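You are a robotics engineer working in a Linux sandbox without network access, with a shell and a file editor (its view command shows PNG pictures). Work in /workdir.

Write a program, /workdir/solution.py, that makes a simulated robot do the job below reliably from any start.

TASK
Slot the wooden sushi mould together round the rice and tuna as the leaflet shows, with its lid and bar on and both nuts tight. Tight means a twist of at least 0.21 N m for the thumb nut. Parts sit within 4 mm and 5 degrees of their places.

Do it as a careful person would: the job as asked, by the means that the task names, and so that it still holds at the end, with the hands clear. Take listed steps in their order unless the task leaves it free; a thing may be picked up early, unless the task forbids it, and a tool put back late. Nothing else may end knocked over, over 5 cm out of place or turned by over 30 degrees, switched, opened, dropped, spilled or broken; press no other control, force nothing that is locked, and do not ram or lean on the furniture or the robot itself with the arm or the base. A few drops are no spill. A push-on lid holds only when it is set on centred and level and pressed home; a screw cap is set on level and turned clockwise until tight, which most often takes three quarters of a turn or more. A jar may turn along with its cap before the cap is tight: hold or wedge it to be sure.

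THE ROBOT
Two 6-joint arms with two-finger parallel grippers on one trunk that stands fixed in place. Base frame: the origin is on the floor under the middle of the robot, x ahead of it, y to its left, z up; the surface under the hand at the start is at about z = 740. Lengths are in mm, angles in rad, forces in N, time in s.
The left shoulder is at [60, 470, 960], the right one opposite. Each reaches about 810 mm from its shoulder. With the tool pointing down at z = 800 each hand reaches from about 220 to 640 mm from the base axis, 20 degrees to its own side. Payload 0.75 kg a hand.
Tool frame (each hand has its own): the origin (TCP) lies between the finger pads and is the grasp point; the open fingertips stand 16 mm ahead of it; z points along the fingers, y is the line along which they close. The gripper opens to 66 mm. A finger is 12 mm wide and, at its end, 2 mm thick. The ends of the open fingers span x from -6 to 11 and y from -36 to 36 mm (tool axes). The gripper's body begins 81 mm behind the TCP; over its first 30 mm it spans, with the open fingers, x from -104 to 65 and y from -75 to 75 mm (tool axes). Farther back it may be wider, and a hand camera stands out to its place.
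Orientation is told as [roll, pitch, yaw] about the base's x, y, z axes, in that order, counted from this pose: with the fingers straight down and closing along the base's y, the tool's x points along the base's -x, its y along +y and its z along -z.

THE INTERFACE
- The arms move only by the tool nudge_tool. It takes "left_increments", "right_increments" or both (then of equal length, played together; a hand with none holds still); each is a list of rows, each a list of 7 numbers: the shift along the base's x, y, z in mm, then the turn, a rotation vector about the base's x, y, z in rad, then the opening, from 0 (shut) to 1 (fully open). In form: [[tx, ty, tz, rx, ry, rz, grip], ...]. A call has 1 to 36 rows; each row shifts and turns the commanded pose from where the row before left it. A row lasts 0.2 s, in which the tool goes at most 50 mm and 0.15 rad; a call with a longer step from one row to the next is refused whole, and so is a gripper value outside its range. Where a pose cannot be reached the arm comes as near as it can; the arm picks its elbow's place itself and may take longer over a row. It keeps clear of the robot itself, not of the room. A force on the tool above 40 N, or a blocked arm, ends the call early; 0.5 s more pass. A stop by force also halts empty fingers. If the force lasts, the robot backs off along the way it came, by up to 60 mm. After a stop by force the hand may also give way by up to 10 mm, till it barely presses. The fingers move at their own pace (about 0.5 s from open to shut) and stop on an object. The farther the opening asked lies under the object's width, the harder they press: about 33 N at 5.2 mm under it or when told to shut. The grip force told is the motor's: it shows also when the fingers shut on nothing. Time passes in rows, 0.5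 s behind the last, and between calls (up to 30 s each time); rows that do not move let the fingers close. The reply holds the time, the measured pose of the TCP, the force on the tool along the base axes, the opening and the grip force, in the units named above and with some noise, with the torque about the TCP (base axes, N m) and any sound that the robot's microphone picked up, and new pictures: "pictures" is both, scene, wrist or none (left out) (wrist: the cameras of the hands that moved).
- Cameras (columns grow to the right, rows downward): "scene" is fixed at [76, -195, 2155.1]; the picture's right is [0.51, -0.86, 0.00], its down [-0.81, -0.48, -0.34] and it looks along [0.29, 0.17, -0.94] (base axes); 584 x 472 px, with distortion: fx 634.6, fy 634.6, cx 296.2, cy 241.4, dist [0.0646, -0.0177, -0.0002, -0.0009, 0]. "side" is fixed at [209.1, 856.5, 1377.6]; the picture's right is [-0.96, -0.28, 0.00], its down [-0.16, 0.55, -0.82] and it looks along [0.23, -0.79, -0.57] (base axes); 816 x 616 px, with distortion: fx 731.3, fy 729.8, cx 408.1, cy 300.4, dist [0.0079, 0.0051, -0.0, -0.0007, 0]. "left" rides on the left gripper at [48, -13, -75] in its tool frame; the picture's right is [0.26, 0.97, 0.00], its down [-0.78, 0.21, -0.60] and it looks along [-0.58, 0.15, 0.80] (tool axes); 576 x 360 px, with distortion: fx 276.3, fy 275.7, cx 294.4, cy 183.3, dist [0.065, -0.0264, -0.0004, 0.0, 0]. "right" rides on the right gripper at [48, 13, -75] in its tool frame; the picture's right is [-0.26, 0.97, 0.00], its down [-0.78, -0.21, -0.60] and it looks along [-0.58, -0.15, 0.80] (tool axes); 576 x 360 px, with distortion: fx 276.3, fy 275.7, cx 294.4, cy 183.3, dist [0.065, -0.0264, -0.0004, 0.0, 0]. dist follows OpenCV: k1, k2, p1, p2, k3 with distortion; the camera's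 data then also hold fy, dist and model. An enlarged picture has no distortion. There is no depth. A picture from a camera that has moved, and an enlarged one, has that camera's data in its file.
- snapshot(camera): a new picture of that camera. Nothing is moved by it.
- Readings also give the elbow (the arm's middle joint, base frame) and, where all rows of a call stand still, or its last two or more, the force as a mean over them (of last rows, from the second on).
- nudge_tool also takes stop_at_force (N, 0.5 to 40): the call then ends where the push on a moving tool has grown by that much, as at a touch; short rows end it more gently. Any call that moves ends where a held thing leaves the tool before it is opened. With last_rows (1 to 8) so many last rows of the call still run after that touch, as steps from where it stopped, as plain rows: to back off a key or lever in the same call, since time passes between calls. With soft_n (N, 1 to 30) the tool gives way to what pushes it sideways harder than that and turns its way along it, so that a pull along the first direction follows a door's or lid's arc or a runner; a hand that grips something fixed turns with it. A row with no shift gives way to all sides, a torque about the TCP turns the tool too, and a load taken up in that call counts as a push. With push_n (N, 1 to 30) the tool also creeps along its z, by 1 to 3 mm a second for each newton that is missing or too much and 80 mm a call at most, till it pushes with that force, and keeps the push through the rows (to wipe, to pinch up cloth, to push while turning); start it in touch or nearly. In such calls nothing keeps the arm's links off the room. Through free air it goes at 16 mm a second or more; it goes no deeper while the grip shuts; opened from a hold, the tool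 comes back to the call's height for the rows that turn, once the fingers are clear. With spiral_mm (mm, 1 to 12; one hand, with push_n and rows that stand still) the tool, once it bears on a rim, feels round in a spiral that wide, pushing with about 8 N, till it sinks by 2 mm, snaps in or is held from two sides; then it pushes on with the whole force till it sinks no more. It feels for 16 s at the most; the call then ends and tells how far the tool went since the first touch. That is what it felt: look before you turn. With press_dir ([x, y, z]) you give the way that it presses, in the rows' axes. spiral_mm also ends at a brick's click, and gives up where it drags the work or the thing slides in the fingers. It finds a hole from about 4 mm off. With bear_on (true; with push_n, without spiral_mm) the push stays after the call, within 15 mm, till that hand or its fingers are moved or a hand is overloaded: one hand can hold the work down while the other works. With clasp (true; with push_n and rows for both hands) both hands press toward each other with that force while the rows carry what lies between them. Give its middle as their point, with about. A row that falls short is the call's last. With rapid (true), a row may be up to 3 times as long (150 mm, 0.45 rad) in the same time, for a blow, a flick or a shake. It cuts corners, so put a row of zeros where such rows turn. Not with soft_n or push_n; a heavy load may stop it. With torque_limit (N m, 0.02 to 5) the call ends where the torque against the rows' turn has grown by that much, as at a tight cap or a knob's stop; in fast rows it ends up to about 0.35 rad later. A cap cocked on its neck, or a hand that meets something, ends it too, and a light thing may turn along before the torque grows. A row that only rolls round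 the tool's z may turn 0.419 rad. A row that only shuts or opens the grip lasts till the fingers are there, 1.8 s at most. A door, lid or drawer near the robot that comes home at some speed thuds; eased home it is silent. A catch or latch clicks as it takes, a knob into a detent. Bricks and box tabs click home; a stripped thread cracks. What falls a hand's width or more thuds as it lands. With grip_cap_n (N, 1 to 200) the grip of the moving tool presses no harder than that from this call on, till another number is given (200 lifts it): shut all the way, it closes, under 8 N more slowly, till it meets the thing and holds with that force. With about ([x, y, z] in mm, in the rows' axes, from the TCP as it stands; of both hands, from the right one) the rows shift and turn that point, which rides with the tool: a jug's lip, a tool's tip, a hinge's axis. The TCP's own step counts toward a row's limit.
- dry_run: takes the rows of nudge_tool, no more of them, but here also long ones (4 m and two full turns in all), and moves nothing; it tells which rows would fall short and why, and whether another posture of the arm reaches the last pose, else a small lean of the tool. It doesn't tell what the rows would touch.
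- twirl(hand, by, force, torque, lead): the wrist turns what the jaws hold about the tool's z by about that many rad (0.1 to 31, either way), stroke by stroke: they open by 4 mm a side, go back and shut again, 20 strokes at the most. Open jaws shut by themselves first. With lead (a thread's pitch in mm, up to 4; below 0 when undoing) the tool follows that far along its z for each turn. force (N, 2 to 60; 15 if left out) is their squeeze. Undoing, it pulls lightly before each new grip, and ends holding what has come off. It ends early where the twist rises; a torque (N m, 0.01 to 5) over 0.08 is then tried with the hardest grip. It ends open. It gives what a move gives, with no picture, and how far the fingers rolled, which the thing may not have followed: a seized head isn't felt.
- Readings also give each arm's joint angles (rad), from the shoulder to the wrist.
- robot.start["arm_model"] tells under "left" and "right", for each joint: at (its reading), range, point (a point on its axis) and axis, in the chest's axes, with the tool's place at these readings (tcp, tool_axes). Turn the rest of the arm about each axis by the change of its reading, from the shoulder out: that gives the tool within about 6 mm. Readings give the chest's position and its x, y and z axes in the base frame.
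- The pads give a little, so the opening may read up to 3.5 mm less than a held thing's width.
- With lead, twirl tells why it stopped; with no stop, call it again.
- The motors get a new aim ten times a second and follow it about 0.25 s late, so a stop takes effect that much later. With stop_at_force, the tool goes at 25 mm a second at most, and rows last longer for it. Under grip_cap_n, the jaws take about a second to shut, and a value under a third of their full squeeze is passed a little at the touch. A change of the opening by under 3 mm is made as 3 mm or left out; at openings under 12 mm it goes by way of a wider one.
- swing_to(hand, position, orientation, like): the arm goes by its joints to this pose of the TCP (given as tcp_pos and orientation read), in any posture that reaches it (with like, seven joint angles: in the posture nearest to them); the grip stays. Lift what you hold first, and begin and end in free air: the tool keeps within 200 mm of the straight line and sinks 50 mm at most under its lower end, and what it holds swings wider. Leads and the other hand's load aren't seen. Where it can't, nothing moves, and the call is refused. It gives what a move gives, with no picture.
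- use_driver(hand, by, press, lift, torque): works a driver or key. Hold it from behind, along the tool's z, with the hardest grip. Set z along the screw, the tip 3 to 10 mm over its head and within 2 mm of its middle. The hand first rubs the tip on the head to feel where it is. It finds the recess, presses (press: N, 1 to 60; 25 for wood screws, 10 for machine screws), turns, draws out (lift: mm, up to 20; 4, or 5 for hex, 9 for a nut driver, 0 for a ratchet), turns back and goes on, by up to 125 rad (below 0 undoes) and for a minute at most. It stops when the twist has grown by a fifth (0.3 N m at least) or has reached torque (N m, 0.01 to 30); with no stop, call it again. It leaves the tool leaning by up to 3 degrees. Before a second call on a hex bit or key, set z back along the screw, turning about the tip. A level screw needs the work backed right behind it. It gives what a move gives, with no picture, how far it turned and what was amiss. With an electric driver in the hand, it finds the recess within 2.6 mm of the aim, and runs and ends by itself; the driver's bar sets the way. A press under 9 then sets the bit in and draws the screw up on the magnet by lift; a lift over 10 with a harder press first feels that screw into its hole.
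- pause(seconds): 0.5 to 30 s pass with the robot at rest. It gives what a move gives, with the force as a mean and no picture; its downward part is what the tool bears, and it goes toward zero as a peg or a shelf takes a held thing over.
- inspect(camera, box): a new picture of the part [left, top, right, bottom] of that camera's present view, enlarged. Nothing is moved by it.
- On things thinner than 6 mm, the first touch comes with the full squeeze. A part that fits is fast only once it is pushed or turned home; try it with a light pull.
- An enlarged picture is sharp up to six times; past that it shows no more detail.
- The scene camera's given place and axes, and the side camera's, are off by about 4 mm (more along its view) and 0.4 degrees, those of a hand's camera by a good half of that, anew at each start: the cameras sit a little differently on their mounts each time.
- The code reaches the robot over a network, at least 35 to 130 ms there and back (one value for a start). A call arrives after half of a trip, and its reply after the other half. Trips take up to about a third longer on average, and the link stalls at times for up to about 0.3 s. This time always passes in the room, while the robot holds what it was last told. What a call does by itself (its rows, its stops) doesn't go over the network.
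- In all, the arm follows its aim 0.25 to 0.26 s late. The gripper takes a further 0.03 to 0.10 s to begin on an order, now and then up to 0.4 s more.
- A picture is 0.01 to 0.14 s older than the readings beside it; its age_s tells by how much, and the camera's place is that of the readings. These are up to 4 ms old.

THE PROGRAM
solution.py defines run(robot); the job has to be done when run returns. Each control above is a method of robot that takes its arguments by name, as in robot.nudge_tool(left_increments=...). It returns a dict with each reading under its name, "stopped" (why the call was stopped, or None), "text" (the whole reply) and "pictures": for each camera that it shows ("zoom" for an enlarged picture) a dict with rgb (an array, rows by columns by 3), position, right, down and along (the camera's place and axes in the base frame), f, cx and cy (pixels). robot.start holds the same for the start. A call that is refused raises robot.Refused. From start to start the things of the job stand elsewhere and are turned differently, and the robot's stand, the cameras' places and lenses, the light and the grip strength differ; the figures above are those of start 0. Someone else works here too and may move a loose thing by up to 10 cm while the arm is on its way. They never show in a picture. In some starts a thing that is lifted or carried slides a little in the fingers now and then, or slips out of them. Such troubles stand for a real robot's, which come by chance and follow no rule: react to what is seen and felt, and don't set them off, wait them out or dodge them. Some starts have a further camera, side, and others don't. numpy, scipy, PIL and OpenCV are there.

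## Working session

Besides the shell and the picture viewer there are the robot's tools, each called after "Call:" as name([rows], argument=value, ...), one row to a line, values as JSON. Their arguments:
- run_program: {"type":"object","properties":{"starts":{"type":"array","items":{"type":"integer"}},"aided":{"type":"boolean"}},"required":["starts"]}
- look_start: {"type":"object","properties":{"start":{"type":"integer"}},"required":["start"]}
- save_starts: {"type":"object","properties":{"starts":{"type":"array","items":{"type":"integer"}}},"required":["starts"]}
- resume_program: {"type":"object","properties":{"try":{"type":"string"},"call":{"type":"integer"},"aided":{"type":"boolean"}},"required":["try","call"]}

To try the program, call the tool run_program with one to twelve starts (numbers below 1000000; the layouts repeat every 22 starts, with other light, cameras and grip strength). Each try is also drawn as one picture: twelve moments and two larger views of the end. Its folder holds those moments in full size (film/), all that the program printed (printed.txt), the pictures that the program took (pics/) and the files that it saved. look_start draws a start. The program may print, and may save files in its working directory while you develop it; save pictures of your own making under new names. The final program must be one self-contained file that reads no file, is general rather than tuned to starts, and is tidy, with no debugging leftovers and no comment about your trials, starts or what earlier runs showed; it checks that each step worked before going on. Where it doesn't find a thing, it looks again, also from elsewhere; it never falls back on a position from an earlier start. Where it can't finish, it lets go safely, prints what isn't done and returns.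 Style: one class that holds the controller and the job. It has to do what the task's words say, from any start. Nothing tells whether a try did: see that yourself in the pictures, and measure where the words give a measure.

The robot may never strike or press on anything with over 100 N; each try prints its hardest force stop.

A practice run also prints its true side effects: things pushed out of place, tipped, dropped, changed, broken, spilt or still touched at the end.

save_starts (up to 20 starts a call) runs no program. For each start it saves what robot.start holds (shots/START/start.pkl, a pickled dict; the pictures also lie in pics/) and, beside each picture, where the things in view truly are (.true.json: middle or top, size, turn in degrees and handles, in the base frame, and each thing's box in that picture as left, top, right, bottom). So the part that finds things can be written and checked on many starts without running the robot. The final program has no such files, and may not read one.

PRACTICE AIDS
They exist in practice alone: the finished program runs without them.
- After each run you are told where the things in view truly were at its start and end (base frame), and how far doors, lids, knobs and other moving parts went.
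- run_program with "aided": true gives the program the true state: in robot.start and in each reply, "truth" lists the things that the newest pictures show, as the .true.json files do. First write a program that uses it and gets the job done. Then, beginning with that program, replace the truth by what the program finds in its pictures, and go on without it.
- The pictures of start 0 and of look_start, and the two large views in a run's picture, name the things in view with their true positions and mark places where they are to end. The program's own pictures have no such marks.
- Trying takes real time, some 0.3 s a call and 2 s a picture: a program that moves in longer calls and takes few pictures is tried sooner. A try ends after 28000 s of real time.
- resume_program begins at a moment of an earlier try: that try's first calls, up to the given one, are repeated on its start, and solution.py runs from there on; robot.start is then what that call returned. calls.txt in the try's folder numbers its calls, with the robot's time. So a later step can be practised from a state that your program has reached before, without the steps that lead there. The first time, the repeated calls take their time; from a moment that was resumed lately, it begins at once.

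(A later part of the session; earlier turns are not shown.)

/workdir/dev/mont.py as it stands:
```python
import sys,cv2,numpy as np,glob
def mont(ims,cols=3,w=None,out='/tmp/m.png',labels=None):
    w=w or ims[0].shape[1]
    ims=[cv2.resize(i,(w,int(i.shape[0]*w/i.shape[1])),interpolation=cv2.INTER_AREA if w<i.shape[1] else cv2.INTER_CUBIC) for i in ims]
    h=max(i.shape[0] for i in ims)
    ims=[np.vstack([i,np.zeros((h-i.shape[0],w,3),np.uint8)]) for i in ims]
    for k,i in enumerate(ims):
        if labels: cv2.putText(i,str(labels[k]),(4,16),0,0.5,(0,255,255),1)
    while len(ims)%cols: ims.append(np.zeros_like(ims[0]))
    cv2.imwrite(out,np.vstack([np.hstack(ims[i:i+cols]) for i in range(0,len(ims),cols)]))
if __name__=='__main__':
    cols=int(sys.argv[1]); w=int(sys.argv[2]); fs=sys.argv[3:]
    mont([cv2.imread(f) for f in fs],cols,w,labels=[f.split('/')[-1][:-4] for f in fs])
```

```bash
cd /workdir; cat dev/rep.sh; cat dev/seg.sh; ls runs/053_start241 runs/053_start241/state; grep -nE "SETBACK|SHOVE|PLAN|FOUND|LOST|close_in|MARK|ERR" runs/053_start241/log.txt | sed -n '1,400p' | awk '/long wall/{f=1} f' | cut -c1-210 | head -120
```

```text
#!/bin/bash
# rep.sh NNN [regex] [width]
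for d in /workdir/runs/$1_start*; do echo "== $(basename $d)"; grep -E "${2:-SETBACK|CRASH|STOP|SHOVE|HANDOVER|ADOPTED|IN HAND}" $d/log.txt | cut -c1-${3:-170}; done
#!/bin/bash
# seg.sh RUN t0 t1 [exclude] [width]
awk -v a=$2 -v b=$3 '{t=substr($1,2)+0} t>=a && t<=b' /workdir/runs/$1/log.txt | grep -vE "${4:-^$}" | cut -c1-${5:-190}
runs/053_start241:
calls.txt
film
film.png
fit
log.txt
look
pics
printed.txt
side
solution.py
state

runs/053_start241/state:
end.pkl
ready.pkl
seat0.pkl
seat1.pkl
seat2.pkl
seat3.pkl
setback0.pkl
setback1.pkl
setback2.pkl
setback3.pkl
setback4.pkl
setback5.pkl
setback6.pkl
setback7.pkl
setback8.pkl
32:[12] FOUND long wall  [ 439.2 -222.7  774. ] merit 0.7 up [-0.01, 0.01, 1.0] ERR[-1.4 -0.6  0.8] yaw 0.1 tilt 0.6/0
37:[12] FOUND long wall  [ 494.4 -222.5  773.7] merit 0.74 up [-0.0, 0.01, 1.0] ERR[-1.  -0.5  0.5] yaw 0.1 tilt 0.6/0
42:[12] FOUND end wall  [ 554.3 -177.7  774. ] merit 0.75 up [-0.0, 0.01, 1.0] ERR[-1.  -0.7  0.8] yaw 0.2 tilt 0.5/0
47:[12] FOUND end wall  [ 609.4 -177.5  774.1] merit 0.77 up [-0.0, 0.01, 1.0] ERR[-1.  -1.5  0.9] yaw 0.1 tilt 0.5/0
52:[12] FOUND tuna  [484.3 267.  753.7] merit 0.74 up [0.0, 0.01, 1.0] ERR[1.  0.  0.5] yaw -0.6 tilt 0.4/0
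57:[12] FOUND tuna  [594.1 308.1 757.6] merit 0.62 up [0.06, -0.15, 0.99] ERR[ 0.7 -0.9  4.4] yaw 0.5 tilt 9.4/0
62:[12] FOUND nut  [ 578.6 -277.8  757. ] merit 0.67 up [-0.0, 0.0, 1.0] ERR[-0.7 -1.   0.8] yaw 38.3 tilt 0.3/0
67:[12] FOUND nut  [ 696.6 -301.8  757.3] merit 0.63 up [-0.0, 0.0, 1.0] ERR[-0.7 -1.9  1.1] yaw 49.7 tilt 0.4/0
93:[92]     pic 24 left boa84/95 bar72/24 end77/68 end69/98 nut58/16 | bas51/71 | bas50/71 | bas48/71 | ERR[2.7 0.1 0.3] yaw -0.1 tilt 0.4/0
94:[98]     pic 25 left boa84/73 bar76/96 lon83/16 end70/107 end67/56 | bas55/134 | bas60/134 | bas55/134 | ERR[2.9 0.2 0.4] yaw -0.1 tilt 0.4/0
95:[102]     pic 26 left boa86/66 bar76/101 end66/69 | bas54/186 | bas54/186 | bas53/186 | ERR[2.9 0.1 0.3] yaw -0.1 tilt 0.4/0
96:[102]   close_in [-0.8  0.5 -1.3]
97:[106]     pic 27 left boa86/70 bar77/100 end66/73 end47/17 | bas58/181 | bas54/181 | bas56/181 | ERR[2.9 0.1 0.3] yaw -0.1 tilt 0.4/0
98:[106]   close_in [-0.2 -0.   0.5]
100:[115]     pic 28 right boa72/119 bar72/26 ric67/30 lid65/36 tun64/36 tun71/33 | bas65/449 | bas65/449 | bas64/449 | ERR[2.7 0.3 0.2] yaw -0.1 tilt 0.4/0
101:[121]     pic 29 right boa63/95 lid69/35 tun49/18 tun64/32 | bas60/456 | bas61/456 | bas58/456 | ERR[2.7 0.3 0.2] yaw -0.1 tilt 0.4/0
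102:[125]     pic 30 right boa65/72 ric45/15 tun46/19 tun79/25 | bas58/412 | bas63/412 | bas56/412 | ERR[2.7 0.4 0.3] yaw -0.1 tilt 0.4/0
103:[125]   close_in [-0.2 -0.2  0.3]
132:[183] MARK ready call 101
133:[183] PLAN rice left cost 0.4 direct [ 1.  -0.  25.9] pitch -0.3 roll 0 lie 0 gap 62
135:[198]     pic 34 left boa88/54 | ric85/63 | ric87/63 | ric83/63 | ERR[ 2.8  0.2 -0.2] yaw -0.4 tilt 5.1/6
136:[204]     pic 35 left boa67/37 | ric85/82 | ric85/82 | ric85/82 | ERR[ 2.8  0.2 -0.2] yaw -0.4 tilt 5.1/6
137:[207]     pic 36 left boa63/30 | ric82/89 | ric84/89 | ric78/89 | ERR[ 2.8  0.2 -0.1] yaw -0.4 tilt 5.1/6
138:[207]   close_in [ 0.8  0.7 -0.3]
139:[213]     pic 37 left boa73/48 | ric77/88 | ric78/88 | ERR[ 3.2 -0.  -0.8] yaw -0.6 tilt 5.2/6
143:[229]     pic 39 right boa77/49 ric57/43 lon72/82 lon71/52 | bas66/459 | bas65/459 | bas65/459 | ERR[-0.   0.2  0.1] yaw -0.6 tilt 0.3/0
144:[229]     pic 40 left boa54/105 bas67/180 lon62/51 | ric58/88 | ric71/88 | ERR[ 0.4 -1.   2.6] yaw -0.8 tilt 1.4/1
145:[229]     pic 41 right boa85/52 bas65/487 lon69/87 lon66/55 | ric59/46 | ric67/46 | ric55/46 | ERR[ 0.6 -1.1  2.3] yaw -0.8 tilt 1.5/1
147:[233]     pic 42 left boa43/100 bas60/237 lon64/53 lon67/15 | bas59/237 lon64/53 lon64/15 | ric65/87 | ric78/87 | ERR[ 1.2 -1.1  3. ] yaw -0.2 tilt 0.4/1
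148:[233]     pic 43 right boa85/63 bas62/587 lon68/93 lon63/23 | ric60/60 | ric77/60 | ERR[ 1.3 -1.4  1.4] yaw -0.2 tilt 0.8/1
151:[237]     pic 44 left boa49/103 bas62/241 lon64/53 lon65/16 | ric79/88 | ric79/88 | ERR[ 1.1 -1.   1.3] yaw -0.5 tilt 0.4/0
152:[237]     pic 45 right boa85/63 bas61/587 lon67/93 lon65/22 | ric71/61 | ric75/61 | ric68/61 | ERR[ 1.2 -1.   1. ] yaw -0.4 tilt 0.5/0
156:[238]     pic 46 left boa47/103 bas62/247 lon62/53 | ric80/87 | ric75/87 | ERR[ 0.5 -1.8  0.7] yaw -0.6 tilt 0.5/0
157:[238]     pic 47 right boa85/64 bas62/596 lon69/95 lon61/26 | ric73/61 | ric69/61 | ric74/61 | ERR[ 0.5 -1.9  1. ] yaw -0.6 tilt 0.7/0
163:[245]     pic 48 right boa86/64 bas63/624 lon68/95 lon65/26 | ric78/78 | ric76/78 | ric78/78 | ERR[ 0.7 -1.7  1.1] yaw -0.8 tilt 0.5/0
164:[245]     pic 49 left boa63/121 bas64/324 lon69/69 lon63/32 | ric79/74 | ric77/74 | ric78/74 | ERR[ 0.4 -1.1  0.5] yaw -1.0 tilt 0.3/0
168:[245] MARK seat0 call 135
169:[245] PLAN tuna left cost 0.1 direct [ 1.4  0.  19. ] pitch -0.15 roll 0 lie 0 gap 62
171:[254]     pic 50 left boa85/67 lid69/83 tun71/24 | tun88/52 | tun88/52 | tun88/52 | ERR[ 3.  -1.8  1.2] yaw -0.8 tilt 0.5/0
172:[259]     pic 51 left boa86/70 lid60/72 tun73/18 | tun80/82 | tun89/82 | tun80/82 | ERR[ 3.  -1.8  1.1] yaw -0.9 tilt 0.5/0
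173:[263]     pic 52 left boa87/67 lid66/64 tun75/20 | tun82/103 | tun86/103 | tun81/103 | ERR[ 3.  -1.8  1. ] yaw -0.9 tilt 0.5/0
174:[263]   close_in [ 0.2 -0.1 -0. ]
175:[268]     pic 53 left boa84/66 lid72/32 | tun84/94 | tun82/94 | ERR[ 2.5 -1.9  0.1] yaw -0.9 tilt 0.6/0
179:[278]     pic 55 right boa84/50 lon74/81 lon66/51 tun70/33 | bas66/553 | bas67/553 | bas66/553 | ERR[-0.1 -0.   0. ] yaw -0.5 tilt 0.4/0
180:[278]     pic 56 left boa63/114 bas68/202 ric72/20 lon66/65 lon63/27 | tun64/93 | tun70/93 | ERR[0.6 0.4 0.4] yaw -0.6 tilt 1.1/0
181:[278]     pic 57 right boa81/41 bas62/400 ric76/87 | tun62/48 | tun66/48 | tun64/48 | ERR[0.7 0.5 0.3] yaw -0.6 tilt 1.3/0
183:[282]     pic 58 left boa56/115 bas67/229 ric82/55 lon68/41 | tun58/92 | tun68/92 | ERR[1.3 0.4 0.1] yaw -0.7 tilt 0.5/1
184:[282]     pic 59 right boa81/52 bas58/449 ric82/77 | tun62/70 | tun65/70 | tun58/70 | ERR[0.3 0.6 0.2] yaw -0.7 tilt 0.5/1
187:[286]     pic 60 left boa56/114 bas68/205 ric78/34 lon69/37 | tun57/92 | tun65/92 | ERR[ 0.2  0.3 -0.4] yaw -0.9 tilt 0.6/1
188:[286]     pic 61 right boa83/53 bas58/446 ric78/80 | tun60/69 | tun69/69 | tun58/69 | ERR[ 0.3  1.2 -0.5] yaw -0.8 tilt 0.7/1
192:[288]     pic 62 left boa50/115 bas59/227 ric80/58 lon70/38 | tun57/91 | tun50/91 | ERR[1.5 0.6 0.4] yaw -0.6 tilt 1.0/1
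193:[288]     pic 63 right boa83/54 bas56/466 ric84/78 | tun56/69 | tun64/69 | tun60/69 | ERR[1.5 0.5 0.7] yaw -0.6 tilt 1.0/1
199:[294]     pic 64 right boa85/54 bas57/494 ric82/78 | tun60/115 | tun63/115 | tun60/115 | ERR[ 1.4 -0.5  0.2] yaw 0.5 tilt 1.6/0
200:[294]     pic 65 left boa66/136 bas70/359 ric83/56 lon67/115 lon66/44 | tun68/68 | tun67/68 | tun68/68 | ERR[ 1.2 -0.3  0.1] yaw 0.5 tilt 1.5/0
204:[294] MARK seat1 call 167
205:[294] PLAN tuna left cost 0.1 direct [ 1.4  0.  19. ] pitch -0.15 roll 0 lie 0 gap 62
207:[298]     pic 66 left boa77/129 bas66/313 bar77/51 ric83/52 lon67/112 lon65/59 | tun74/54 | tun81/54 | tun72/54 | ERR[ 1.1 -0.2  0. ] yaw 0.4 tilt 1.5/0
208:[304]     pic 67 left boa61/125 bas71/344 ric80/52 lon65/112 lon64/41 | tun66/74 | tun71/74 | tun67/74 | ERR[ 1.1 -0.2 -0. ] yaw 0.3 tilt 1.5/0
209:[307]     pic 68 left boa54/125 bas65/251 ric84/49 lon66/99 lon67/16 | tun52/104 | tun60/104 | tun55/104 | ERR[ 1.1 -0.1 -0.1] yaw 0.3 tilt 1.5/0
210:[307]   close_in [-0.1  0.5  0.9]
211:[311]     pic 69 left boa54/127 bas67/236 ric79/45 lon66/98 lon69/15 | tun52/104 | tun62/104 | tun54/104 | ERR[ 1.1 -0.2 -0.1] yaw 0.2 tilt 1.5/0
212:[311]   close_in [ 0.6 -0.5 -0.5]
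213:[316]     pic 70 left boa65/114 bas71/203 ric92/15 lon58/65 lon66/28 | tun66/91 | tun64/91 | ERR[0.4 0.6 0.3] yaw -0.0 tilt 1.5/0
217:[323]     pic 72 right boa84/49 lon68/82 lon66/51 tun69/32 | bas66/551 | bas66/551 | bas66/551 | ERR[-0.1  0.  -0. ] yaw -0.6 tilt 0.4/0
218:[323]     pic 73 left boa60/115 bas65/203 ric71/22 lon67/65 lon63/27 | tun60/91 | tun72/91 | ERR[ 0.2  0.1 -0.8] yaw -0.5 tilt 0.9/1
219:[323]     pic 74 right boa84/41 bas61/402 ric72/87 | tun63/48 | tun68/48 | tun62/48 | ERR[ 0.2  0.3 -0.6] yaw -0.6 tilt 0.9/1
221:[327]     pic 75 left boa54/114 bas64/224 ric78/51 lon67/50 | tun64/91 | tun59/91 | ERR[0.5 0.3 0.4] yaw -0.7 tilt 0.9/1
222:[327]     pic 76 right boa84/52 bas58/443 ric83/77 | tun63/69 | tun65/69 | tun62/69 | ERR[0.5 0.4 0.5] yaw -0.7 tilt 1.0/1
225:[338]     pic 77 left boa52/115 bas65/201 ric73/34 lon68/44 | tun56/91 | tun56/91 | ERR[0.7 0.1 0.4] yaw -0.5 tilt 0.4/1
226:[338]     pic 78 right boa82/52 bas58/444 ric85/77 | tun63/68 | tun65/68 | tun61/68 | ERR[0.7 1.1 0.4] yaw -0.4 tilt 0.5/1
230:[340]     pic 79 left boa53/112 bas64/226 ric77/54 lon64/46 | tun57/91 | tun55/91 | ERR[1.  1.  0.3] yaw -0.6 tilt 1.3/0
231:[340]     pic 80 right boa84/54 bas58/468 ric79/78 | tun62/69 | tun65/69 | tun61/69 | ERR[1.  0.8 0.5] yaw -0.6 tilt 1.4/0
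237:[345]     pic 81 right boa83/54 bas57/494 ric82/80 | tun59/114 | tun62/114 | tun58/114 | ERR[1.1 0.3 0.2] yaw 0.5 tilt 1.7/0
238:[345]     pic 82 left boa65/137 bas68/362 ric81/55 lon67/111 lon69/42 | tun67/66 | tun66/66 | tun66/66 | ERR[1.  0.5 0.1] yaw 0.3 tilt 1.6/0
242:[345] MARK seat1 call 203
243:[345] PLAN tuna left cost 0.1 direct [ 1.4  0.  19. ] pitch -0.15 roll 0 lie 0 gap 62
245:[348]     pic 83 left boa77/128 bas64/305 bar78/49 ric78/51 lon69/107 lon61/58 | tun76/53 | tun78/53 | tun72/53 | ERR[0.9 0.6 0. ] yaw 0.2 tilt 1.6/0
246:[354]     pic 84 left boa59/127 bas66/340 ric74/47 lon64/112 lon64/41 | tun64/76 | tun67/76 | tun65/76 | ERR[1.  0.5 0. ] yaw 0.1 tilt 1.6/0
247:[358]     pic 85 left boa50/125 bas67/256 ric73/47 lon66/86 | tun54/105 | tun63/105 | tun54/105 | ERR[ 0.9  0.6 -0. ] yaw 0.1 tilt 1.6/0
248:[358]   close_in [-1.2  0.3 -0.5]
249:[363]     pic 86 left boa63/114 bas70/207 ric49/16 lon69/63 lon70/26 | tun66/102 | tun64/102 | ERR[ 0.7 -0.6  1.1] yaw -0.3 tilt 1.5/0
253:[370]     pic 88 right boa85/49 lon69/82 lon66/51 tun74/33 | bas61/550 | bas63/550 | bas63/550 | ERR[-0.  0. -0.] yaw -0.6 tilt 0.4/0
254:[370]     pic 89 left boa67/116 bas65/203 ric45/26 lon64/65 lon54/25 | boa60/116 bas67/203 lon65/65 lon54/25 | tun56/104 | tun70/104 | ERR[ 0.8 -0.4  0.3] yaw -0.5 tilt 0.9/1
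255:[370]     pic 90 right boa85/41 bas60/399 ric44/86 | boa85/41 bas59/399 | tun62/48 | tun68/48 | tun63/48 | ERR[ 0.8 -0.2  0.4] yaw -0.6 tilt 0.9/1
257:[374]     pic 91 left boa52/115 bas59/225 ric45/55 lon69/46 | tun59/105 | tun68/105 | ERR[ 1.  -0.1  0. ] yaw -0.2 tilt 1.0/0
258:[374]     pic 92 right boa84/52 bas56/446 ric40/79 | boa84/52 bas56/446 | tun61/71 | tun63/71 | tun60/71 | ERR[ 1.  -0.   0.1] yaw -0.2 tilt 1.0/0
261:[378]     pic 93 left boa54/115 bas66/202 ric42/35 lon65/37 | boa54/115 bas66/202 lon66/37 | tun58/104 | tun55/104 | ERR[ 0.9  0.5 -0.1] yaw -0.5 tilt 0.3/1
262:[378]     pic 94 right boa82/52 bas56/443 ric43/78 | boa83/52 bas56/443 | tun62/71 | tun67/71 | tun62/71 | ERR[ 0.9  0.6 -0.1] yaw -0.5 tilt 0.4/1
266:[380]     pic 95 left boa53/115 bas64/197 ric38/35 lon66/38 | boa53/115 bas66/197 lon67/38 | tun57/104 | tun70/104 | ERR[0.3 0.  0. ] yaw -0.6 tilt 0.9/1
267:[380]     pic 96 right boa83/54 bas57/456 ric42/78 | boa83/54 bas57/456 | tun64/70 | tun69/70 | tun66/70 | ERR[ 0.3 -0.   0.2] yaw -0.6 tilt 1.0/1
270:[385]     pic 97 left boa52/115 bas66/203 ric45/35 lon69/37 | boa52/115 bas66/203 lon67/37 | tun58/104 | tun70/104 | ERR[0.6 0.7 0.3] yaw -0.5 tilt 0.7/1
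271:[385]     pic 98 right boa84/52 bas57/441 ric39/80 | boa84/52 bas57/441 | tun63/71 | tun66/71 | tun65/71 | ERR[0.6 0.6 0.2] yaw -0.5 tilt 0.8/1
275:[387]     pic 99 left boa49/114 bas66/196 ric33/35 lon66/33 | boa48/114 bas65/196 lon64/33 | tun56/104 | tun67/104 | ERR[0.9 0.7 0.6] yaw -1.0 tilt 0.7/1
276:[387]     pic 100 right boa83/54 bas58/459 ric42/78 | boa83/54 bas58/459 | tun66/70 | tun67/70 | tun64/70 | ERR[0.9 0.7 0.5] yaw -1.0 tilt 0.7/1
282:[393]     pic 101 right boa82/54 bas57/474 ric40/78 | boa82/54 bas57/474 | tun55/115 | tun64/115 | tun57/115 | ERR[1.2 0.3 0.1] yaw 0.2 tilt 1.3/0
283:[393]     pic 102 left boa65/133 bas68/349 ric27/38 lon67/111 lon74/42 | boa67/133 bas68/349 lon66/111 lon74/42 | tun68/70 | tun66/70 | tun68/70 | ERR[1.1 0.5 0. ] yaw 0.1 tilt 1.3/0
287:[393] MARK seat1 call 243
288:[393] PLAN tuna left cost 0.8 direct [-3.4  0.  19.4] pitch -0.45 roll 0 lie 0 gap 62
290:[400]     pic 103 left boa85/87 lid69/146 | tun84/36 | tun83/36 | tun81/36 | ERR[ 3.3 -2.2  1.6] yaw -0.7 tilt 0.8/0
291:[406]     pic 104 left boa88/47 bar69/27 lid65/55 | tun77/76 | tun86/76 | tun74/76 | ERR[ 3.3 -2.1  1.6] yaw -0.7 tilt 0.8/0
292:[409]     pic 105 left boa77/44 lid58/25 | tun79/105 | tun83/105 | tun81/105 | ERR[ 3.3 -2.1  1.6] yaw -0.7 tilt 0.7/0
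293:[409]   close_in [-1.1 -0.3  0.1]
294:[415]     pic 106 left boa89/19 bar67/39 lid65/62 | tun80/95 | tun82/95 | ERR[ 3.9 -1.9  0.9] yaw 0.2 tilt 1.1/0
298:[421]     pic 108 right boa85/49 lon69/82 lon66/51 tun64/45 | bas64/540 | bas63/540 | bas63/540 | ERR[-0.  0. -0.] yaw -0.5 tilt 0.4/0
299:[421]     pic 109 left boa53/82 bas64/133 lon68/97 lon71/81 | tun72/93 | tun74/93 | ERR[-0.7 -0.5  0.3] yaw -0.2 tilt 1.5/1
300:[421]     pic 110 right boa85/55 bas64/526 ric34/42 lon71/91 lon70/28 tun70/34 | boa85/55 bas64/526 lon71/91 lon68/28 tun71/34 | tun66/50 | tun68/50 | tun63/50 | ERR[-0.7 -0.3  0.1] yaw -0.3 tilt 1.6/1
302:[425]     pic 111 left boa50/98 bas61/185 lon65/62 lon77/31 tun33/24 | boa51/98 bas60/185 lon64/62 lon78/31 | tun68/76 | tun68/76 | ERR[-0.4 -0.1  0.1] yaw -0.5 tilt 0.7/0
303:[425]     pic 112 right boa85/68 bas58/570 ric39/57 lon63/77 tun70/18 | boa84/68 bas58/570 lon63/77 tun70/18 | tun57/73 | tun64/73 | tun55/73 | ERR[-0.4 -0.   0.1] yaw -0.5 tilt 0.7/0
307:[427]     pic 113 left boa49/98 bas57/188 lon66/58 lon80/25 tun32/27 | boa48/98 bas58/188 lon65/58 lon79/25 | tun70/71 | tun79/71 | ERR[-0.2  0.2  0. ] yaw -0.5 tilt 0.7/1
308:[427]     pic 114 right boa84/70 bas58/599 ric37/56 lon65/84 | boa84/70 bas59/599 lon64/84 | tun53/71 | tun60/71 | tun57/71 | ERR[-0.2  0.5  0.1] yaw -0.6 tilt 0.6/1
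314:[433]     pic 115 right boa84/70 bas58/619 ric33/56 lon64/84 tun59/61 | boa85/70 bas58/619 lon64/84 tun59/61 | tun63/115 | tun66/115 | tun59/115 | ERR[-0.4  0.8 -0.1] yaw -0.8 tilt 1.2/0
315:[433]     pic 116 left boa63/106 bas63/212 lon71/99 lon70/89 end55/40 | tun78/59 | tun78/59 | tun78/59 | ERR[-0.3  0.6  0. ] yaw -0.7 tilt 1.3/0
319:[433] MARK seat2 call 272
320:[433] PLAN long wall right cost 0.0 direct [ 3.8  0.  55.7] pitch 0.0 roll 0 lie 0 gap 28
323:[451]     pic 117 right boa78/53 bas63/110 lon70/105 end71/31 nut67/77 | lon65/97 | lon73/97 | lon67/97 | ERR[-0.7 -1.2  0.9] yaw -0.1 tilt 0.4/0
325:[457]     pic 118 right boa88/48 bas67/86 lon78/58 end54/31 nut73/37 | lon64/160 | lon62/160 | lon66/160 | ERR[-0.7 -1.2  0.9] yaw -0.1 tilt 0.4/0
327:[461]     pic 119 right boa82/47 bas61/69 lon80/48 end39/23 | boa83/47 bas59/69 lon77/48 | lon62/164 | lon65/164 | lon63/164 | ERR[-0.7 -1.1  0.9] yaw -0.1 tilt 0.4/0
328:[461]   close_in [0.  0.3 0. ]
329:[466]     pic 120 right boa89/32 bas59/93 lon85/70 end61/35 nut70/77 | lon87/63 | lon86/63 | ERR[-0.3 -1.8  0.6] yaw 0.1 tilt 0.6/0
334:[477] SETBACK the long wall has slipped from the fingers
```

```bash
cd /workdir; bash dev/seg.sh 053_start241 477 5000 " pic |clues|searched" 200 | head -110
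```

```text
[477] STOP stopped in row 5 (right hand): the held thing left the tool; the commanded pose is now the measured one [] [66.1, 0.0] [('long wall', array([297.3, -42.6, 827.4]))]
[477] SETBACK the long wall has slipped from the fingers
[477] MARK setback0 call 289
[477] LOST long wall
[482] travel right [  70. -190. 1010.] room 26 try 1 
[487] travel left [  70.  190. 1010.] room 26 try 1 
[496] travel left [182.6 143.2 976.4] room 26 try 1 
[500] travel right [ 184.9 -122.4  976.6] room 26 try 1 
[503] travel right [  70. -190. 1010.] room 26 try 1 
[513] travel left [  70.  190. 1010.] room 26 try 1 
[515]   find 0.68 0.55817276 [219.3  10.3 746.8] [-0.99, 0.11, -0.0]
[515] FOUND long wall closely [219.5  10.2 746.7] merit 0.68 up [-0.99, 0.11, -0.01] ERR[ 1.  -0.3  1.7] yaw -0.5 tilt 90.3/90
[515]   displaced? 0.67 [(0.64, 0), (0.63, 0), (0.63, 0), (0.62, 0)]
[515] travel left [464.3 181.3 984.7] room 26 try 1 
[527] travel right [ 463.6 -235.3  985.3] room 26 try 1 
[537]   SHIFTED left rice [ 2.1  2.1  0.1 -0.1  0.2  1.2]
[537] RECHECK rice [True, True, True] [3.6 3.2 1.1]
[537]   sits rice [3.6 3.2 1.1]
[537] RECHECK tuna [True, True, True] [2.5 0.7 1.1]
[537]   sits tuna [2.5 0.7 1.1]
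[537] RECHECK tuna [True, True, True] [0.6 0.6 0.8]
[537]   sits tuna [0.6 0.6 0.8]
[537] ready? -13.09 [  86.4 -229.6    0.5] [   0.3   -0.1 -179.5]
[537] ready? -13.09 [  86.4 -229.6    0.5] [   0.3   -0.1 -179.5]
[537] ready? -13.09 [  86.4 -229.6    0.5] [   0.3   -0.1 -179.5]
[537] ready? -13.09 [  86.4 -229.6    0.5] [   0.3   -0.1 -179.5]
[537] MARK ready call 328
[537]   spot [ 331.3 -241.5  738.9] 1.84
[537] PLAN tuna right cost 6.0 aside [ 3.8  0.  18.2] pitch 0.0 roll 0 lie 0 gap 62
[545] travel right [327.5 -69.5 899.7] room 26 try 1 
[566]   close_in [ 0.6 -0.5  0.2]
[572]   hold [True] 44.4 [ -5.1  -0.  -16.   -0.   -0.2  -0. ]
[572]   spot [ 331.2 -241.5  738.9] 1.96
[572] travel right [ 331.  -246.   793.2] room 26 try 5 [[328, -70, 931], [341, -134, 931], [340, -198, 931]]
[579]   hold [True, True] 44.4 [ -4.6   0.1 -16.1  -0.1  -1.5   0.2]
[582]   SHIFTED right tuna [ 0.8  0.  -3.7 -0.   0.2 -0.3]
[582]   hold [True, True] 44.4 [ -3.5   0.  -20.    0.1  -2.6  -0.4]
[582]   align 0 [1.4 0.4 0.4] [2.1 0.3 4.8]
[586]   SHIFTED left tuna [-1.   0.1 -0.6  0.5 -1.8 -0.2]
[586]   hold [True, True] 44.4 [ -5.2   0.2 -20.5   0.6  -0.8  -0.6]
[586]   align 1 [0.5 0.8 0.6] [1.9 1.  1.6]
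[588]   lower 4 [-0.   0.1 -0. ] [0.1 0.2 0.3] [0.8, 1.7, 2.8]
[589]   lower 0 [ 0.7 -0.3  1.6] [0.7 0.4 1.8] [-0.5, 1.0, 6.4]
[589]   hold [True, True] 44.8 [ -5.8   0.2 -20.2   0.8  -0.7  -0.3]
[589]   down [ 0.1 -0.4  1.9] [0.2 0.5 2.1] bottom 0
[589]   excess -6.22
[589]   excess -6.22
[589]   excess -6.22
[594]   RELEASED tuna True [ 1.7 -1.   1.1  0.5 -0.2  0.7]
[594]   spot [331.9 183.5 738.3] 1.82
[594] PLAN tuna left cost 6.1 aside [-3.8  0.  18.2] pitch 0.0 roll 0 lie 0 gap 62
[594] travel right [ 463.9 -235.3  985.3] room 26 try 1 
[613] travel left [326.4  13.1 899.6] room 26 try 1 
[633]   SHIFTED left tuna [-2.8 -0.2 -0.1 -0.1 -0.3 -0.9]
[633]   close_in [-0.3 -0.9 -0.4]
[639]   hold [True] 44.4 [  1.6   0.  -17.4   0.6   0.  180. ]
[639]   spot [331.9 183.5 738.3] 1.95
[639] travel left [331.8 186.9 793.8] room 26 try 5 [[326, 13, 933], [340, 73, 933], [341, 137, 933]]
[646]   hold [True, True] 44.4 [   3.1    0.   -17.7   -1.    -0.4 -179.8]
[650]   hold [True, True] 44.4 [   3.1   -0.   -17.8   -1.3   -0.6 -179.7]
[650]   align 0 [0.5 0.1 0.7] [0.5 0.2 0.8]
[651]   lower 4 [0.2 1.1 1. ] [0.3 1.2 1.2] [-0.5, -0.2, 1.7]
[652]   lower 0 [0.2 0.5 0.5] [0.2 0.6 0.5] [-0.2, 1.1, 6.7]
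[652]   hold [True, True] 44.4 [   2.9   -0.1  -17.5   -3.4   -0.9 -179.6]
[652]   down [0.2 0.5 0.8] [0.3 0.6 1.7] bottom 0
[652]   excess -2.37
[652]   excess -2.37
[652]   excess -2.37
[658]   displaced? 0.6 []
[658]   RELEASED tuna True [ 0.3  0.3  0.9  0.  -1.4  0.1]
[658] PLAN rice right cost 0.0 direct [-3.8  0.  24.7] pitch 0.0 roll 0 lie 0 gap 62
[658] travel left [464.7 181.3 984.7] room 26 try 1 
[672] travel right [325.2 -28.4 882.3] room 26 try 1 
[693]   close_in [ 0.2 -0.4  0. ]
[698]   hold [True] 44.8 [  5.1   0.  -22.6   0.4   0.  180. ]
[698] travel right [326.9 -32.6 823.9] room 26 try 1 [[323, -30, 821], [323, -30, 821], [324, -30, 820], [324, -30, 820], [325, -30, 820], [326, -31, 821], [327, -33, 824]]
[705]   hold [True, True] 44.8 [   5.2   -0.2  -22.4   -1.1    0.4 -180. ]
[709]   hold [True, True] 44.8 [  5.   -0.1 -22.4   1.1  -0.4 180. ]
[709]   align 0 [0.4 0.4 2.7] [0.5 0.4 2.5]
[711]   lower 0 [0. 0. 1.] [0.1 0.2 1.1] [-1.0, -1.5, 3.0]
[711]   hold [True, True] 44.8 [  4.9  -0.1 -22.4   1.   -0.4 179.9]
[711]   down [ 0.1 -0.1  0.8] [0.1 0.3 0.8] bottom 0
[711]   excess -35.4
[711]   excess -35.4
[711]   excess -35.4
[716]   RELEASED rice True [ 0.1  0.   0.3  0.5 -0.2 -0. ]
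[716]   sits rice [0.1 0.2 0.7]
[716] FINISH rice True [0.1 0.2 0.7]
[716] MARK seat0 call 425
[716] PLAN tuna left cost 0.1 direct [-6.1  0.  17.8] pitch 0.15 roll 0 lie 0 gap 62
[716] travel right [ 463.9 -235.4  985.3] room 26 try 1 
[729] travel left [332.  189.6 847. ] room 26 try 1 
[751]   close_in [-0.   0.7 -0.3]
[757]   hold [True] 44.4 [   6.6    0.   -16.1   13.5    0.  -179.5]
[757] travel left [326.3  26.2 841.1] room 26 try 5 [[330, 189, 931], [339, 129, 932], [336, 69, 932]]
[763]   hold [True, True] 44.4 [   6.3   -0.1  -16.5   13.    -0.  -179.3]
[767]   hold [True, True] 44.4 [   6.5   -0.1  -16.6   13.     0.3 -179.3]
[767]   align 0 [0.5 1.8 1. ] [0.4 1.9 0.9]
[771]   hold [True, True] 44.4 [   6.5   -0.1  -16.6   13.     0.3 -179.3]
[771]   align 1 [0.2 0.6 1.4] [0.2 0.6 1.4]
[772]   lower 0 [-1.7 -0.6  1.9] [1.8 0.7 2.2] [-0.8, 2.9, 2.4]
[772]   hold [True, True] 44.4 [   6.7   -0.1  -16.7   13.2    0.5 -179.2]
[772]   down [-1.8 -0.6  1.8] [1.9 0.6 2.2] bottom 0
[772]   excess -54.78
[772]   excess -54.78
[772]   excess -54.78
[779]   RELEASED tuna True [ 2.4  0.6  0.6  0.5 -0.9  0.5]
[779] SETBACK the tuna will not sit right
[779] MARK setback1 call 460
[784] LOST tuna
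```

View /workdir/runs/053_start241/film.png

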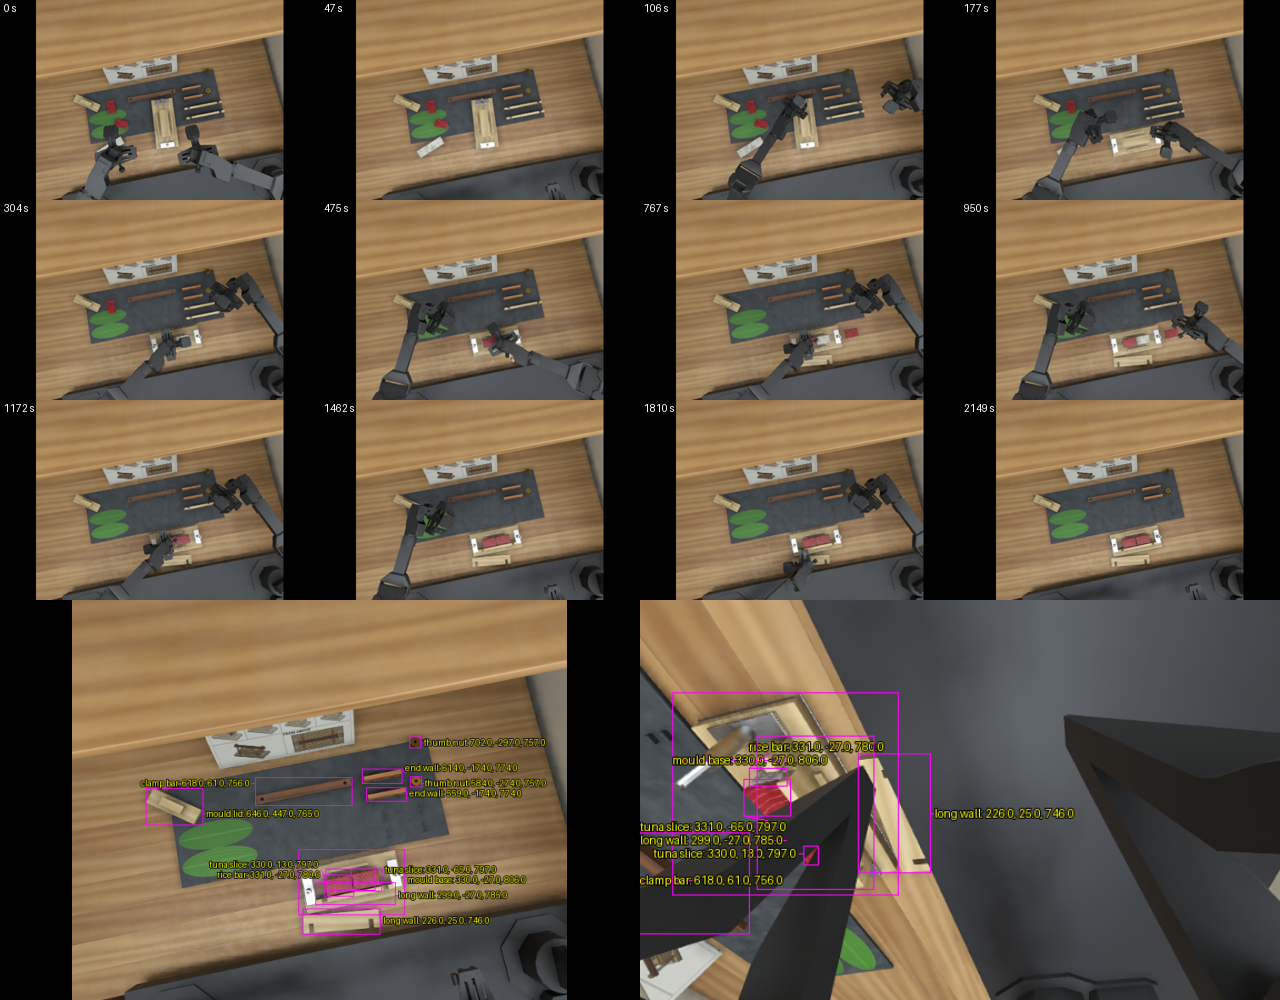

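```bash
cd /workdir; bash dev/seg.sh 053_start241 1060 5000 " pic |clues|searched|travel|excess|ready|RECHECK|sits|align|lower|hold" 220 | head -120
```

```text
[1064]   displaced? 0.68 [(0.68, 0), (0.67, 0)]
[1075]   displaced? 0.65 []
[1075]   close_in [-0.7  0.  -1.9]
[1079]   displaced? 0.65 [(0.63, 0)]
[1079]   close_in [0.1 0.  0.4]
[1089] LOST long wall
[1123]   find 0.69 0.5564536 [221.1  14.7 746.7] [-0.99, 0.11, -0.01]
[1123] FOUND long wall closely [221.2  14.6 746.6] merit 0.69 up [-0.99, 0.11, -0.01] ERR[0.4 0.3 1.5] yaw -0.4 tilt 90.5/90
[1144]   SHIFTED left tuna [ 1.6 -1.  -2.6 -0.7  0.4  1.3]
[1144]   SHIFTED scene tuna [ 2.5 -2.3  2.3 -0.3 -0.5 -0.3]
[1144] PLAN tuna left cost 0.1 direct [ 6.1  0.  17.8] pitch 0.15 roll 0 lie 0 gap 62
[1169]   close_in [ 0.1  0.3 -0.1]
[1191]   down [ 0.3 -0.5 -0.1] [0.4 0.6 0.4] bottom 0
[1197]   RELEASED tuna True [ 1.1 -0.   0.1 -0.5 -0.7 -0.6]
[1197] FINISH tuna True [1.4 0.5 0.7]
[1197] MARK seat1 call 687
[1197] PLAN long wall right cost 0.0 direct [ 3.8  0.  55.7] pitch 0.0 roll 0 lie 0 gap 28
[1226]   displaced? 0.69 []
[1230]   displaced? 0.63 [(0.58, -2), (0.59, -2)]
[1230]   close_in [-0.   1.2  0.2]
[1262]   down [0.1 0.3 4.3] [0.2 0.4 4.7] bottom 5.14
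[1270]   RELEASED long wall True [-0.3  0.5  3.8  0.8  0.2 -0. ]
[1280]   press 5 [ 0.3  1.5 -3.6] [-1.1, -3.4, 11.8]
[1287]   press [ 2.1  3.5 -3.3] [-2.8, -5.7, 7.2]
[1292]   PRESSED long wall True [-0.2  0.4  0.   1.1  0.2  0.1]
[1292] FINISH long wall True [0.2 0.8 0.6]
[1292] MARK seat3 call 740
[1292] SHOVE long wall left [221.8  18.4 771.7] [ 0.  0. -1.] [ 9.1 33.8  0. ] [-24.8   2.8   0.1]
[1341]   close_in [ 0.6 -1.  -0.1]
[1351] LOST long wall
[1388]   find 0.69 0.5474732 [223.   20.2 747. ] [-0.99, 0.11, -0.0]
[1388] FOUND long wall closely [223.   20.2 747. ] merit 0.69 up [-0.99, 0.11, -0.0] ERR[0.  0.1 2. ] yaw -0.5 tilt 90.1/90
[1409]   SHIFTED scene tuna [-0.6  0.1 -1.3  0.6 -1.7 -0.4]
[1409] SHOVE long wall right [ 222.7 -103.6  756.6] [ 0.  0. -1.] [ 0. 35.  0.] [-24.8   2.8  -0.1]
[1448] STOP None ["right hand out of reach, approached as far as the arm can: row 11 (row 11: the arm would meet the robot's body; short by 3.0 mm and 0.0 rad)"] [65.5, 0.0] []
[1448]   close_in [1.9 0.9 7.6]
[1451]   close_in [1.7 1.1 8.3]
[1451] SETBACK the fingers do not get round the long wall
[1451] MARK setback3 call 801
[1458] LOST long wall
[1504]   find 0.54 0.55107725 [222.9  20.3 747.2] [-0.99, 0.11, -0.0]
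[1504] FOUND long wall closely [223.   20.3 747.1] merit 0.54 up [-0.99, 0.11, -0.0] ERR[0.  0.1 1.9] yaw -0.5 tilt 90.1/90
[1525] SHOVE long wall left [222.6 143.9 756.1] [ 0.  0. -1.] [ -0. -35.   0.] [-24.8   2.8   0. ]
[1564] STOP None ["left hand out of reach, approached as far as the arm can: row 11 (row 11: the arm would meet the robot's body; short by 3.0 mm and 0.0 rad)"] [0.0, 66.1] []
[1564]   close_in [ 1.1 -0.4  5.9]
[1568]   close_in [ 0.5 -1.6  5.6]
[1568] SETBACK the fingers do not get round the long wall
[1568] MARK setback4 call 851
[1575] LOST long wall
[1620]   find 0.52 0.55061543 [222.9  20.2 746.6] [-0.99, 0.11, 0.0]
[1620] FOUND long wall closely [222.9  20.3 746.6] merit 0.52 up [-0.99, 0.11, -0.0] ERR[-0.1  0.   1.4] yaw -0.6 tilt 90.0/90
[1641] SHOVE long wall left [222.6 143.9 756. ] [ 0.  0. -1.] [ -0. -35.   0.] [-24.8   2.8   0. ]
[1669]   displaced? 0.7 []
[1680]   close_in [ 2.  -1.1  6.1]
[1684]   close_in [ 1.6 -2.4  6.2]
[1684] SETBACK the fingers do not get round the long wall
[1684] MARK setback5 call 901
[1691] LOST long wall
[1739]   find 0.51 0.55088747 [223.   20.  746.8] [-0.99, 0.11, -0.01]
[1739] FOUND long wall closely [223.   20.  746.9] merit 0.51 up [-0.99, 0.11, -0.01] ERR[-0.  -0.2  1.7] yaw -0.5 tilt 90.3/90
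[1761] SHOVE long wall left [223.2  23.8 772. ] [ 0.  0. -1.] [ 4.6 34.7  0. ] [-24.8   2.8  -0.1]
[1807]   close_in [-0.3  0.5  0.5]
[1817] LOST long wall
[1868]   find 0.52 0.5479964 [223.9  24.8 746.7] [-0.99, 0.11, 0.0]
[1868] FOUND long wall closely [223.9  24.7 746.8] merit 0.52 up [-0.99, 0.11, 0.0] ERR[0.8 0.5 1.5] yaw -0.6 tilt 90.0/90
[1889] SHOVE long wall left [223.7 148.4 756. ] [ 0.  0. -1.] [ -0. -35.   0.] [-24.8   2.9   0. ]
[1918]   displaced? 0.68 [(0.65, 0), (0.63, 0), (0.66, 1)]
[1929] STOP None ["left hand out of reach, approached as far as the arm can: row 11 (row 11: the arm would meet the robot's body; short by 3.0 mm and 0.0 rad)"] [0.0, 66.1] []
[1929]   close_in [1.5 0.8 5.5]
[1932] STOP None ["left hand out of reach, approached as far as the arm can: row 13 (row 13: the arm would meet the robot's body; short by 3.0 mm and 0.0 rad)"] [0.0, 66.1] []
[1932]   close_in [-1.   0.2  5.4]
[1932] SETBACK the fingers do not get round the long wall
[1932] MARK setback6 call 998
[1940] LOST long wall
[1981]   find 0.53 0.547061 [224.   24.7 746.7] [-0.99, 0.11, -0.0]
[1981] FOUND long wall closely [224.   24.8 746.8] merit 0.53 up [-0.99, 0.11, -0.01] ERR[1.  0.6 1.4] yaw -0.5 tilt 90.3/90
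[2002] SHOVE long wall right [ 213.5 -100.   755.6] [-0.1  0.  -1. ] [ 4.6 34.7  0. ] [-24.8   2.9  -0. ]
[2041]   displaced? 0.67 []
[2041]   close_in [0.6 1.1 3.5]
[2044]   displaced? 0.67 []
[2044]   close_in [ 0.2 -1.4  1.5]
[2048]   displaced? 0.67 []
[2048]   close_in [1.6 0.6 3.7]
[2052]   displaced? 0.64 []
[2052]   close_in [1.8 0.4 3.7]
[2056]   displaced? 0.66 []
[2056]   close_in [0.6 0.3 3.3]
[2060]   displaced? 0.68 [(0.63, 0)]
[2060]   close_in [ 1.2 -0.6  2.8]
[2064]   displaced? 0.66 []
[2064]   close_in [-1.  -0.9  2.4]
[2068]   displaced? 0.68 []
[2068]   close_in [0.8 1.  3.2]
[2068] SETBACK the fingers do not get round the long wall
[2068] MARK setback7 call 1060
[2073] LOST long wall
[2108]   find 0.67 0.5482701 [223.8  24.9 747.1] [-0.99, 0.11, -0.01]
[2108] FOUND long wall closely [223.8  24.8 747. ] merit 0.67 up [-0.99, 0.11, -0.01] ERR[0.8 0.6 1.6] yaw -0.5 tilt 90.6/90
[2128] SETBACK the long wall will not sit right
[2128] MARK setback8 call 1097
[2149] MARK end call 1101
```

```bash
cd /workdir; cat dev/tools.py; cat dev/exp5.py; ls runs/053_start241/side | head -30; ls runs/053_start241/look | head -30
```

```text
import sys; sys.path.insert(0,'/workdir/dev')
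from main import *
import main
from mont import mont
import pickle,time,os,io,traceback
np.set_printoptions(precision=1,suppress=True,linewidth=200)
KIND={'mould base':'base','rice bar':'rice','tuna slice':'tuna','long wall':'long wall','end wall':'end wall','mould lid':'lid','clamp bar':'bar','thumb nut':'nut','black cutting board':'board'}
def truepose(t):
    k=KIND[t['name']]; yaw=np.radians(t['yaw'])
    if k=='board' and np.sin(yaw)>0: yaw+=np.pi
    T=pose(t['centre'],[0,0,yaw])@pose(-MODELS[k].middle)
    if k=='board': T[2,3]=740
    return T
def dots(im,px,cols,k):
    for u,c in zip((px+.5)*k-.5,cols):
        if abs(u).max()<1e4: cv2.circle(im,(int(u[0]*16),int(u[1]*16)),int(11*k),c,-1,cv2.LINE_AA,4)
def canvas(v,k=1.5): return cv2.resize(v.rgb[:,:,::-1],None,fx=k,fy=k,interpolation=cv2.INTER_CUBIC)
def drawfit(im,v,edges,fit,k=1.5):
    dots(im,np.concatenate([project(v,apply(f,e[:,:3])) for f,e in zip(fit.frames,edges)]),[(0,255,0) if f>.35 else (255,0,255) for f in fit.found],k)
def deg(x): x=np.array(x,float); x[...,3:]*=57.3; return x
SHARED={**{('m',k):v for k,v in MODELS.items()},**{('q',k):v for k,v in SQUEEZED.items()},**{('s',i):v for i,v in enumerate(SEATS)}}
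class P(pickle.Pickler):
    ids={id(v):k for k,v in SHARED.items()}
    def persistent_id(self,o): return self.ids.get(id(o))
class U(pickle.Unpickler):
    def persistent_load(self,k): return SHARED[tuple(k)]
def load(f,robot=None,cls=None):
    d,extra=U(open(f,'rb')).load(); b=(cls or Logged).__new__(cls or Logged); d.pop('shifted',None); vars(b).update(d); b.robot=robot; b.im=None
    return b,extra
class Counting:
    def __init__(s,r): s.r=r; s.n=0; s.start=r.start; s.Refused=r.Refused
    def __getattr__(s,k):
        if k=='truth': return None
        def f(**kw):
            s.n+=1; r=getattr(s.r,k)(**kw)
            if r.get('truth'): s.truth=r['truth']
            return r
        return f
class Logged(MouldBuilder):
    n=0; im=None; quiet=False
    def log(self,*a):
        if self.quiet: return
        with open('log.txt','a') as f: print(f"[{self.reply.get('time',0):.0f}]",*[round(x,2) if isinstance(x,float) else x for x in a],file=f)
    def save(self,f,extra=None):
        os.makedirs(os.path.dirname(f),exist_ok=True)
        d={k:v for k,v in vars(self).items() if k not in('robot','im')}; d['reply']={k:v for k,v in self.reply.items() if k!='pictures'}
        P(open(f,'wb')).dump((d,extra))
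    def mark(self,name): self.flush(); self.save(f'state/{name}.pkl'); self.log('MARK',name,'call',self.robot.n)
    def flush(self):
        if self.im is not None:
            os.makedirs('fit',exist_ok=True); cv2.imwrite(f'fit/{self.n:03d}_{self.cam}.jpg',self.im); self.im=None; self.log('    pic',self.n,self.cam,*self.txt)
    def photograph(self,camera,points=None):
        self.flush(); v=super().photograph(camera,points); self.n+=1; self.im=canvas(v); self.cam=camera.name; self.txt=[]
        self.save(f'look/{self.n:03d}.pkl',(camera.name,{k:x for k,x in vars(v).items() if k!='image'})); return v
    def note(self,view,camera,parts,frames,edges,fit):
        if self.im is None: return
        drawfit(self.im,view,edges,fit); self.txt+=[f'{p.name[:3]}{s*100:.0f}/{len(e)}' for p,s,e in zip(parts,fit.support,edges)]+['|']
    def look(self,*a,**k):
        r=super().look(*a,**k); self.flush(); return r
    def reconsider(self,view,camera,part,doubt):
        T=self.where(part); self.nshift=0; r=super().reconsider(view,camera,part,doubt)
        if norm(offset(T,self.where(part))*np.repeat((1,50),3))>2: self.log('  SHIFTED',camera.name,part.name,deg(offset(T,self.where(part))))
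        return r
    def loosen(self,node,doubt): self.nshift=getattr(self,"nshift",0)+1; super().loosen(node,doubt)
    def sight(self,camera,part,*a,**k):
        r=super().sight(camera,part,*a,**k); self.txt+=[self.versus(part)]; self.flush(); return r
    def versus(self,part):
        T=getattr(self.robot,'truth',None) or []; B=[t for t in T if t['name']=='mould base']; c=apply(self.where(part),part.model.middle)
        P=sorted([t for t in T if KIND.get(t['name'])==part.name],key=lambda t:norm(c-t['centre']))
        if not P: return ''
        if B and part is not self.base: self.gauge=apply(self.where(self.base),self.base.model.middle)-B[0]['centre']
        return f"ERR{c-P[0]['centre']-getattr(self,'gauge',0)} yaw {np.degrees(wrap(heading(self.where(part)[:,0])-np.radians(P[0]['yaw']),np.pi)):.1f} tilt {np.degrees(np.arccos(min(1,self.where(part)[2,2]))):.1f}/{P[0]['tilt']}"
    def take(self,reply):
        super().take(reply); t=reply['text']
        if reply['stopped'] or 'out of reach' in t: self.log('STOP',reply['stopped'],[l for l in t.split('\n') if 'out of reach' in l], [a.gap for a in self.arms], [(a.held.name,self.where(a.held)[:3,3]) for a in self.arms if a.held])
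        for k in reply:
            if 'sound' in k or 'heard' in k: self.log('SOUND',reply[k])
    def kind(self,k): return [p for p in self.parts if p.name==k]
    def film(self,part,half=110):
        if not getattr(self,'side',None): return
        v=self.side; p=apply(inverse(v.frame),apply(self.where(part),part.model.middle)); u=project(v,p); h=half*v.f/p[2]
        box=np.clip([u[0]-h*1.32,u[1]-h,u[0]+h*1.32,u[1]+h],0,np.r_[v.size,v.size])
        try: im=self.robot.inspect(camera='side',box=[int(x) for x in box])['pictures']['zoom']['rgb']
        except Exception: return
        os.makedirs('side',exist_ok=True); cv2.imwrite(f"side/{self.reply['time']:04.0f}.jpg",im[:,:,::-1])
def begin(robot):
    b=Logged(Counting(robot))
    if 'side' in robot.start['pictures']: b.side=make_view(robot.start['pictures']['side']); b.side.image=b.side.rgb=None
    return b
def lookview(extra):
    v=extra[1]; return make_view(dict(rgb=v['rgb'],right=v['frame'][:3,0],down=v['frame'][:3,1],along=v['frame'][:3,2],position=v['frame'][:3,3],f=v['f'],cx=v['centre'][0],cy=v['centre'][1]))
def why(b,arm,hand,gap,obstacles):
    q=b.aim(arm,hand); names={id(v):k for k,v in MODELS.items()}; names.update({id(DECK):'deck',id(DESK):'desk'})
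    S=b.arm_solids(arm,q,fingers(round(gap),4.5))[:3]
    r=min((separation(m,o,inverse(f)@g)-4*(n!='fing'),n,names.get(id(o),'arm')) for n,(m,f) in zip(('fing','body','link'),S) for o,g in obstacles)
    return q.round(2).tolist(),round(r[0],1),r[1:]
from tools import *
def run(robot):
    b=begin(robot)
    try: b.work()
    except Exception:
        b.log('CRASH',traceback.format_exc()); b.mark('crash'); raise
    b.mark('end')
0012.jpg
0238.jpg
0288.jpg
0340.jpg
0380.jpg
0387.jpg
0427.jpg
0515.jpg
0589.jpg
0652.jpg
0711.jpg
0772.jpg
0820.jpg
0918.jpg
0989.jpg
1025.jpg
1123.jpg
1191.jpg
1262.jpg
1388.jpg
1504.jpg
1620.jpg
1739.jpg
1868.jpg
1981.jpg
2108.jpg
001.pkl
002.pkl
003.pkl
004.pkl
005.pkl
006.pkl
007.pkl
008.pkl
009.pkl
010.pkl
011.pkl
012.pkl
013.pkl
014.pkl
015.pkl
016.pkl
017.pkl
018.pkl
019.pkl
020.pkl
021.pkl
022.pkl
023.pkl
024.pkl
025.pkl
026.pkl
027.pkl
028.pkl
029.pkl
030.pkl
```

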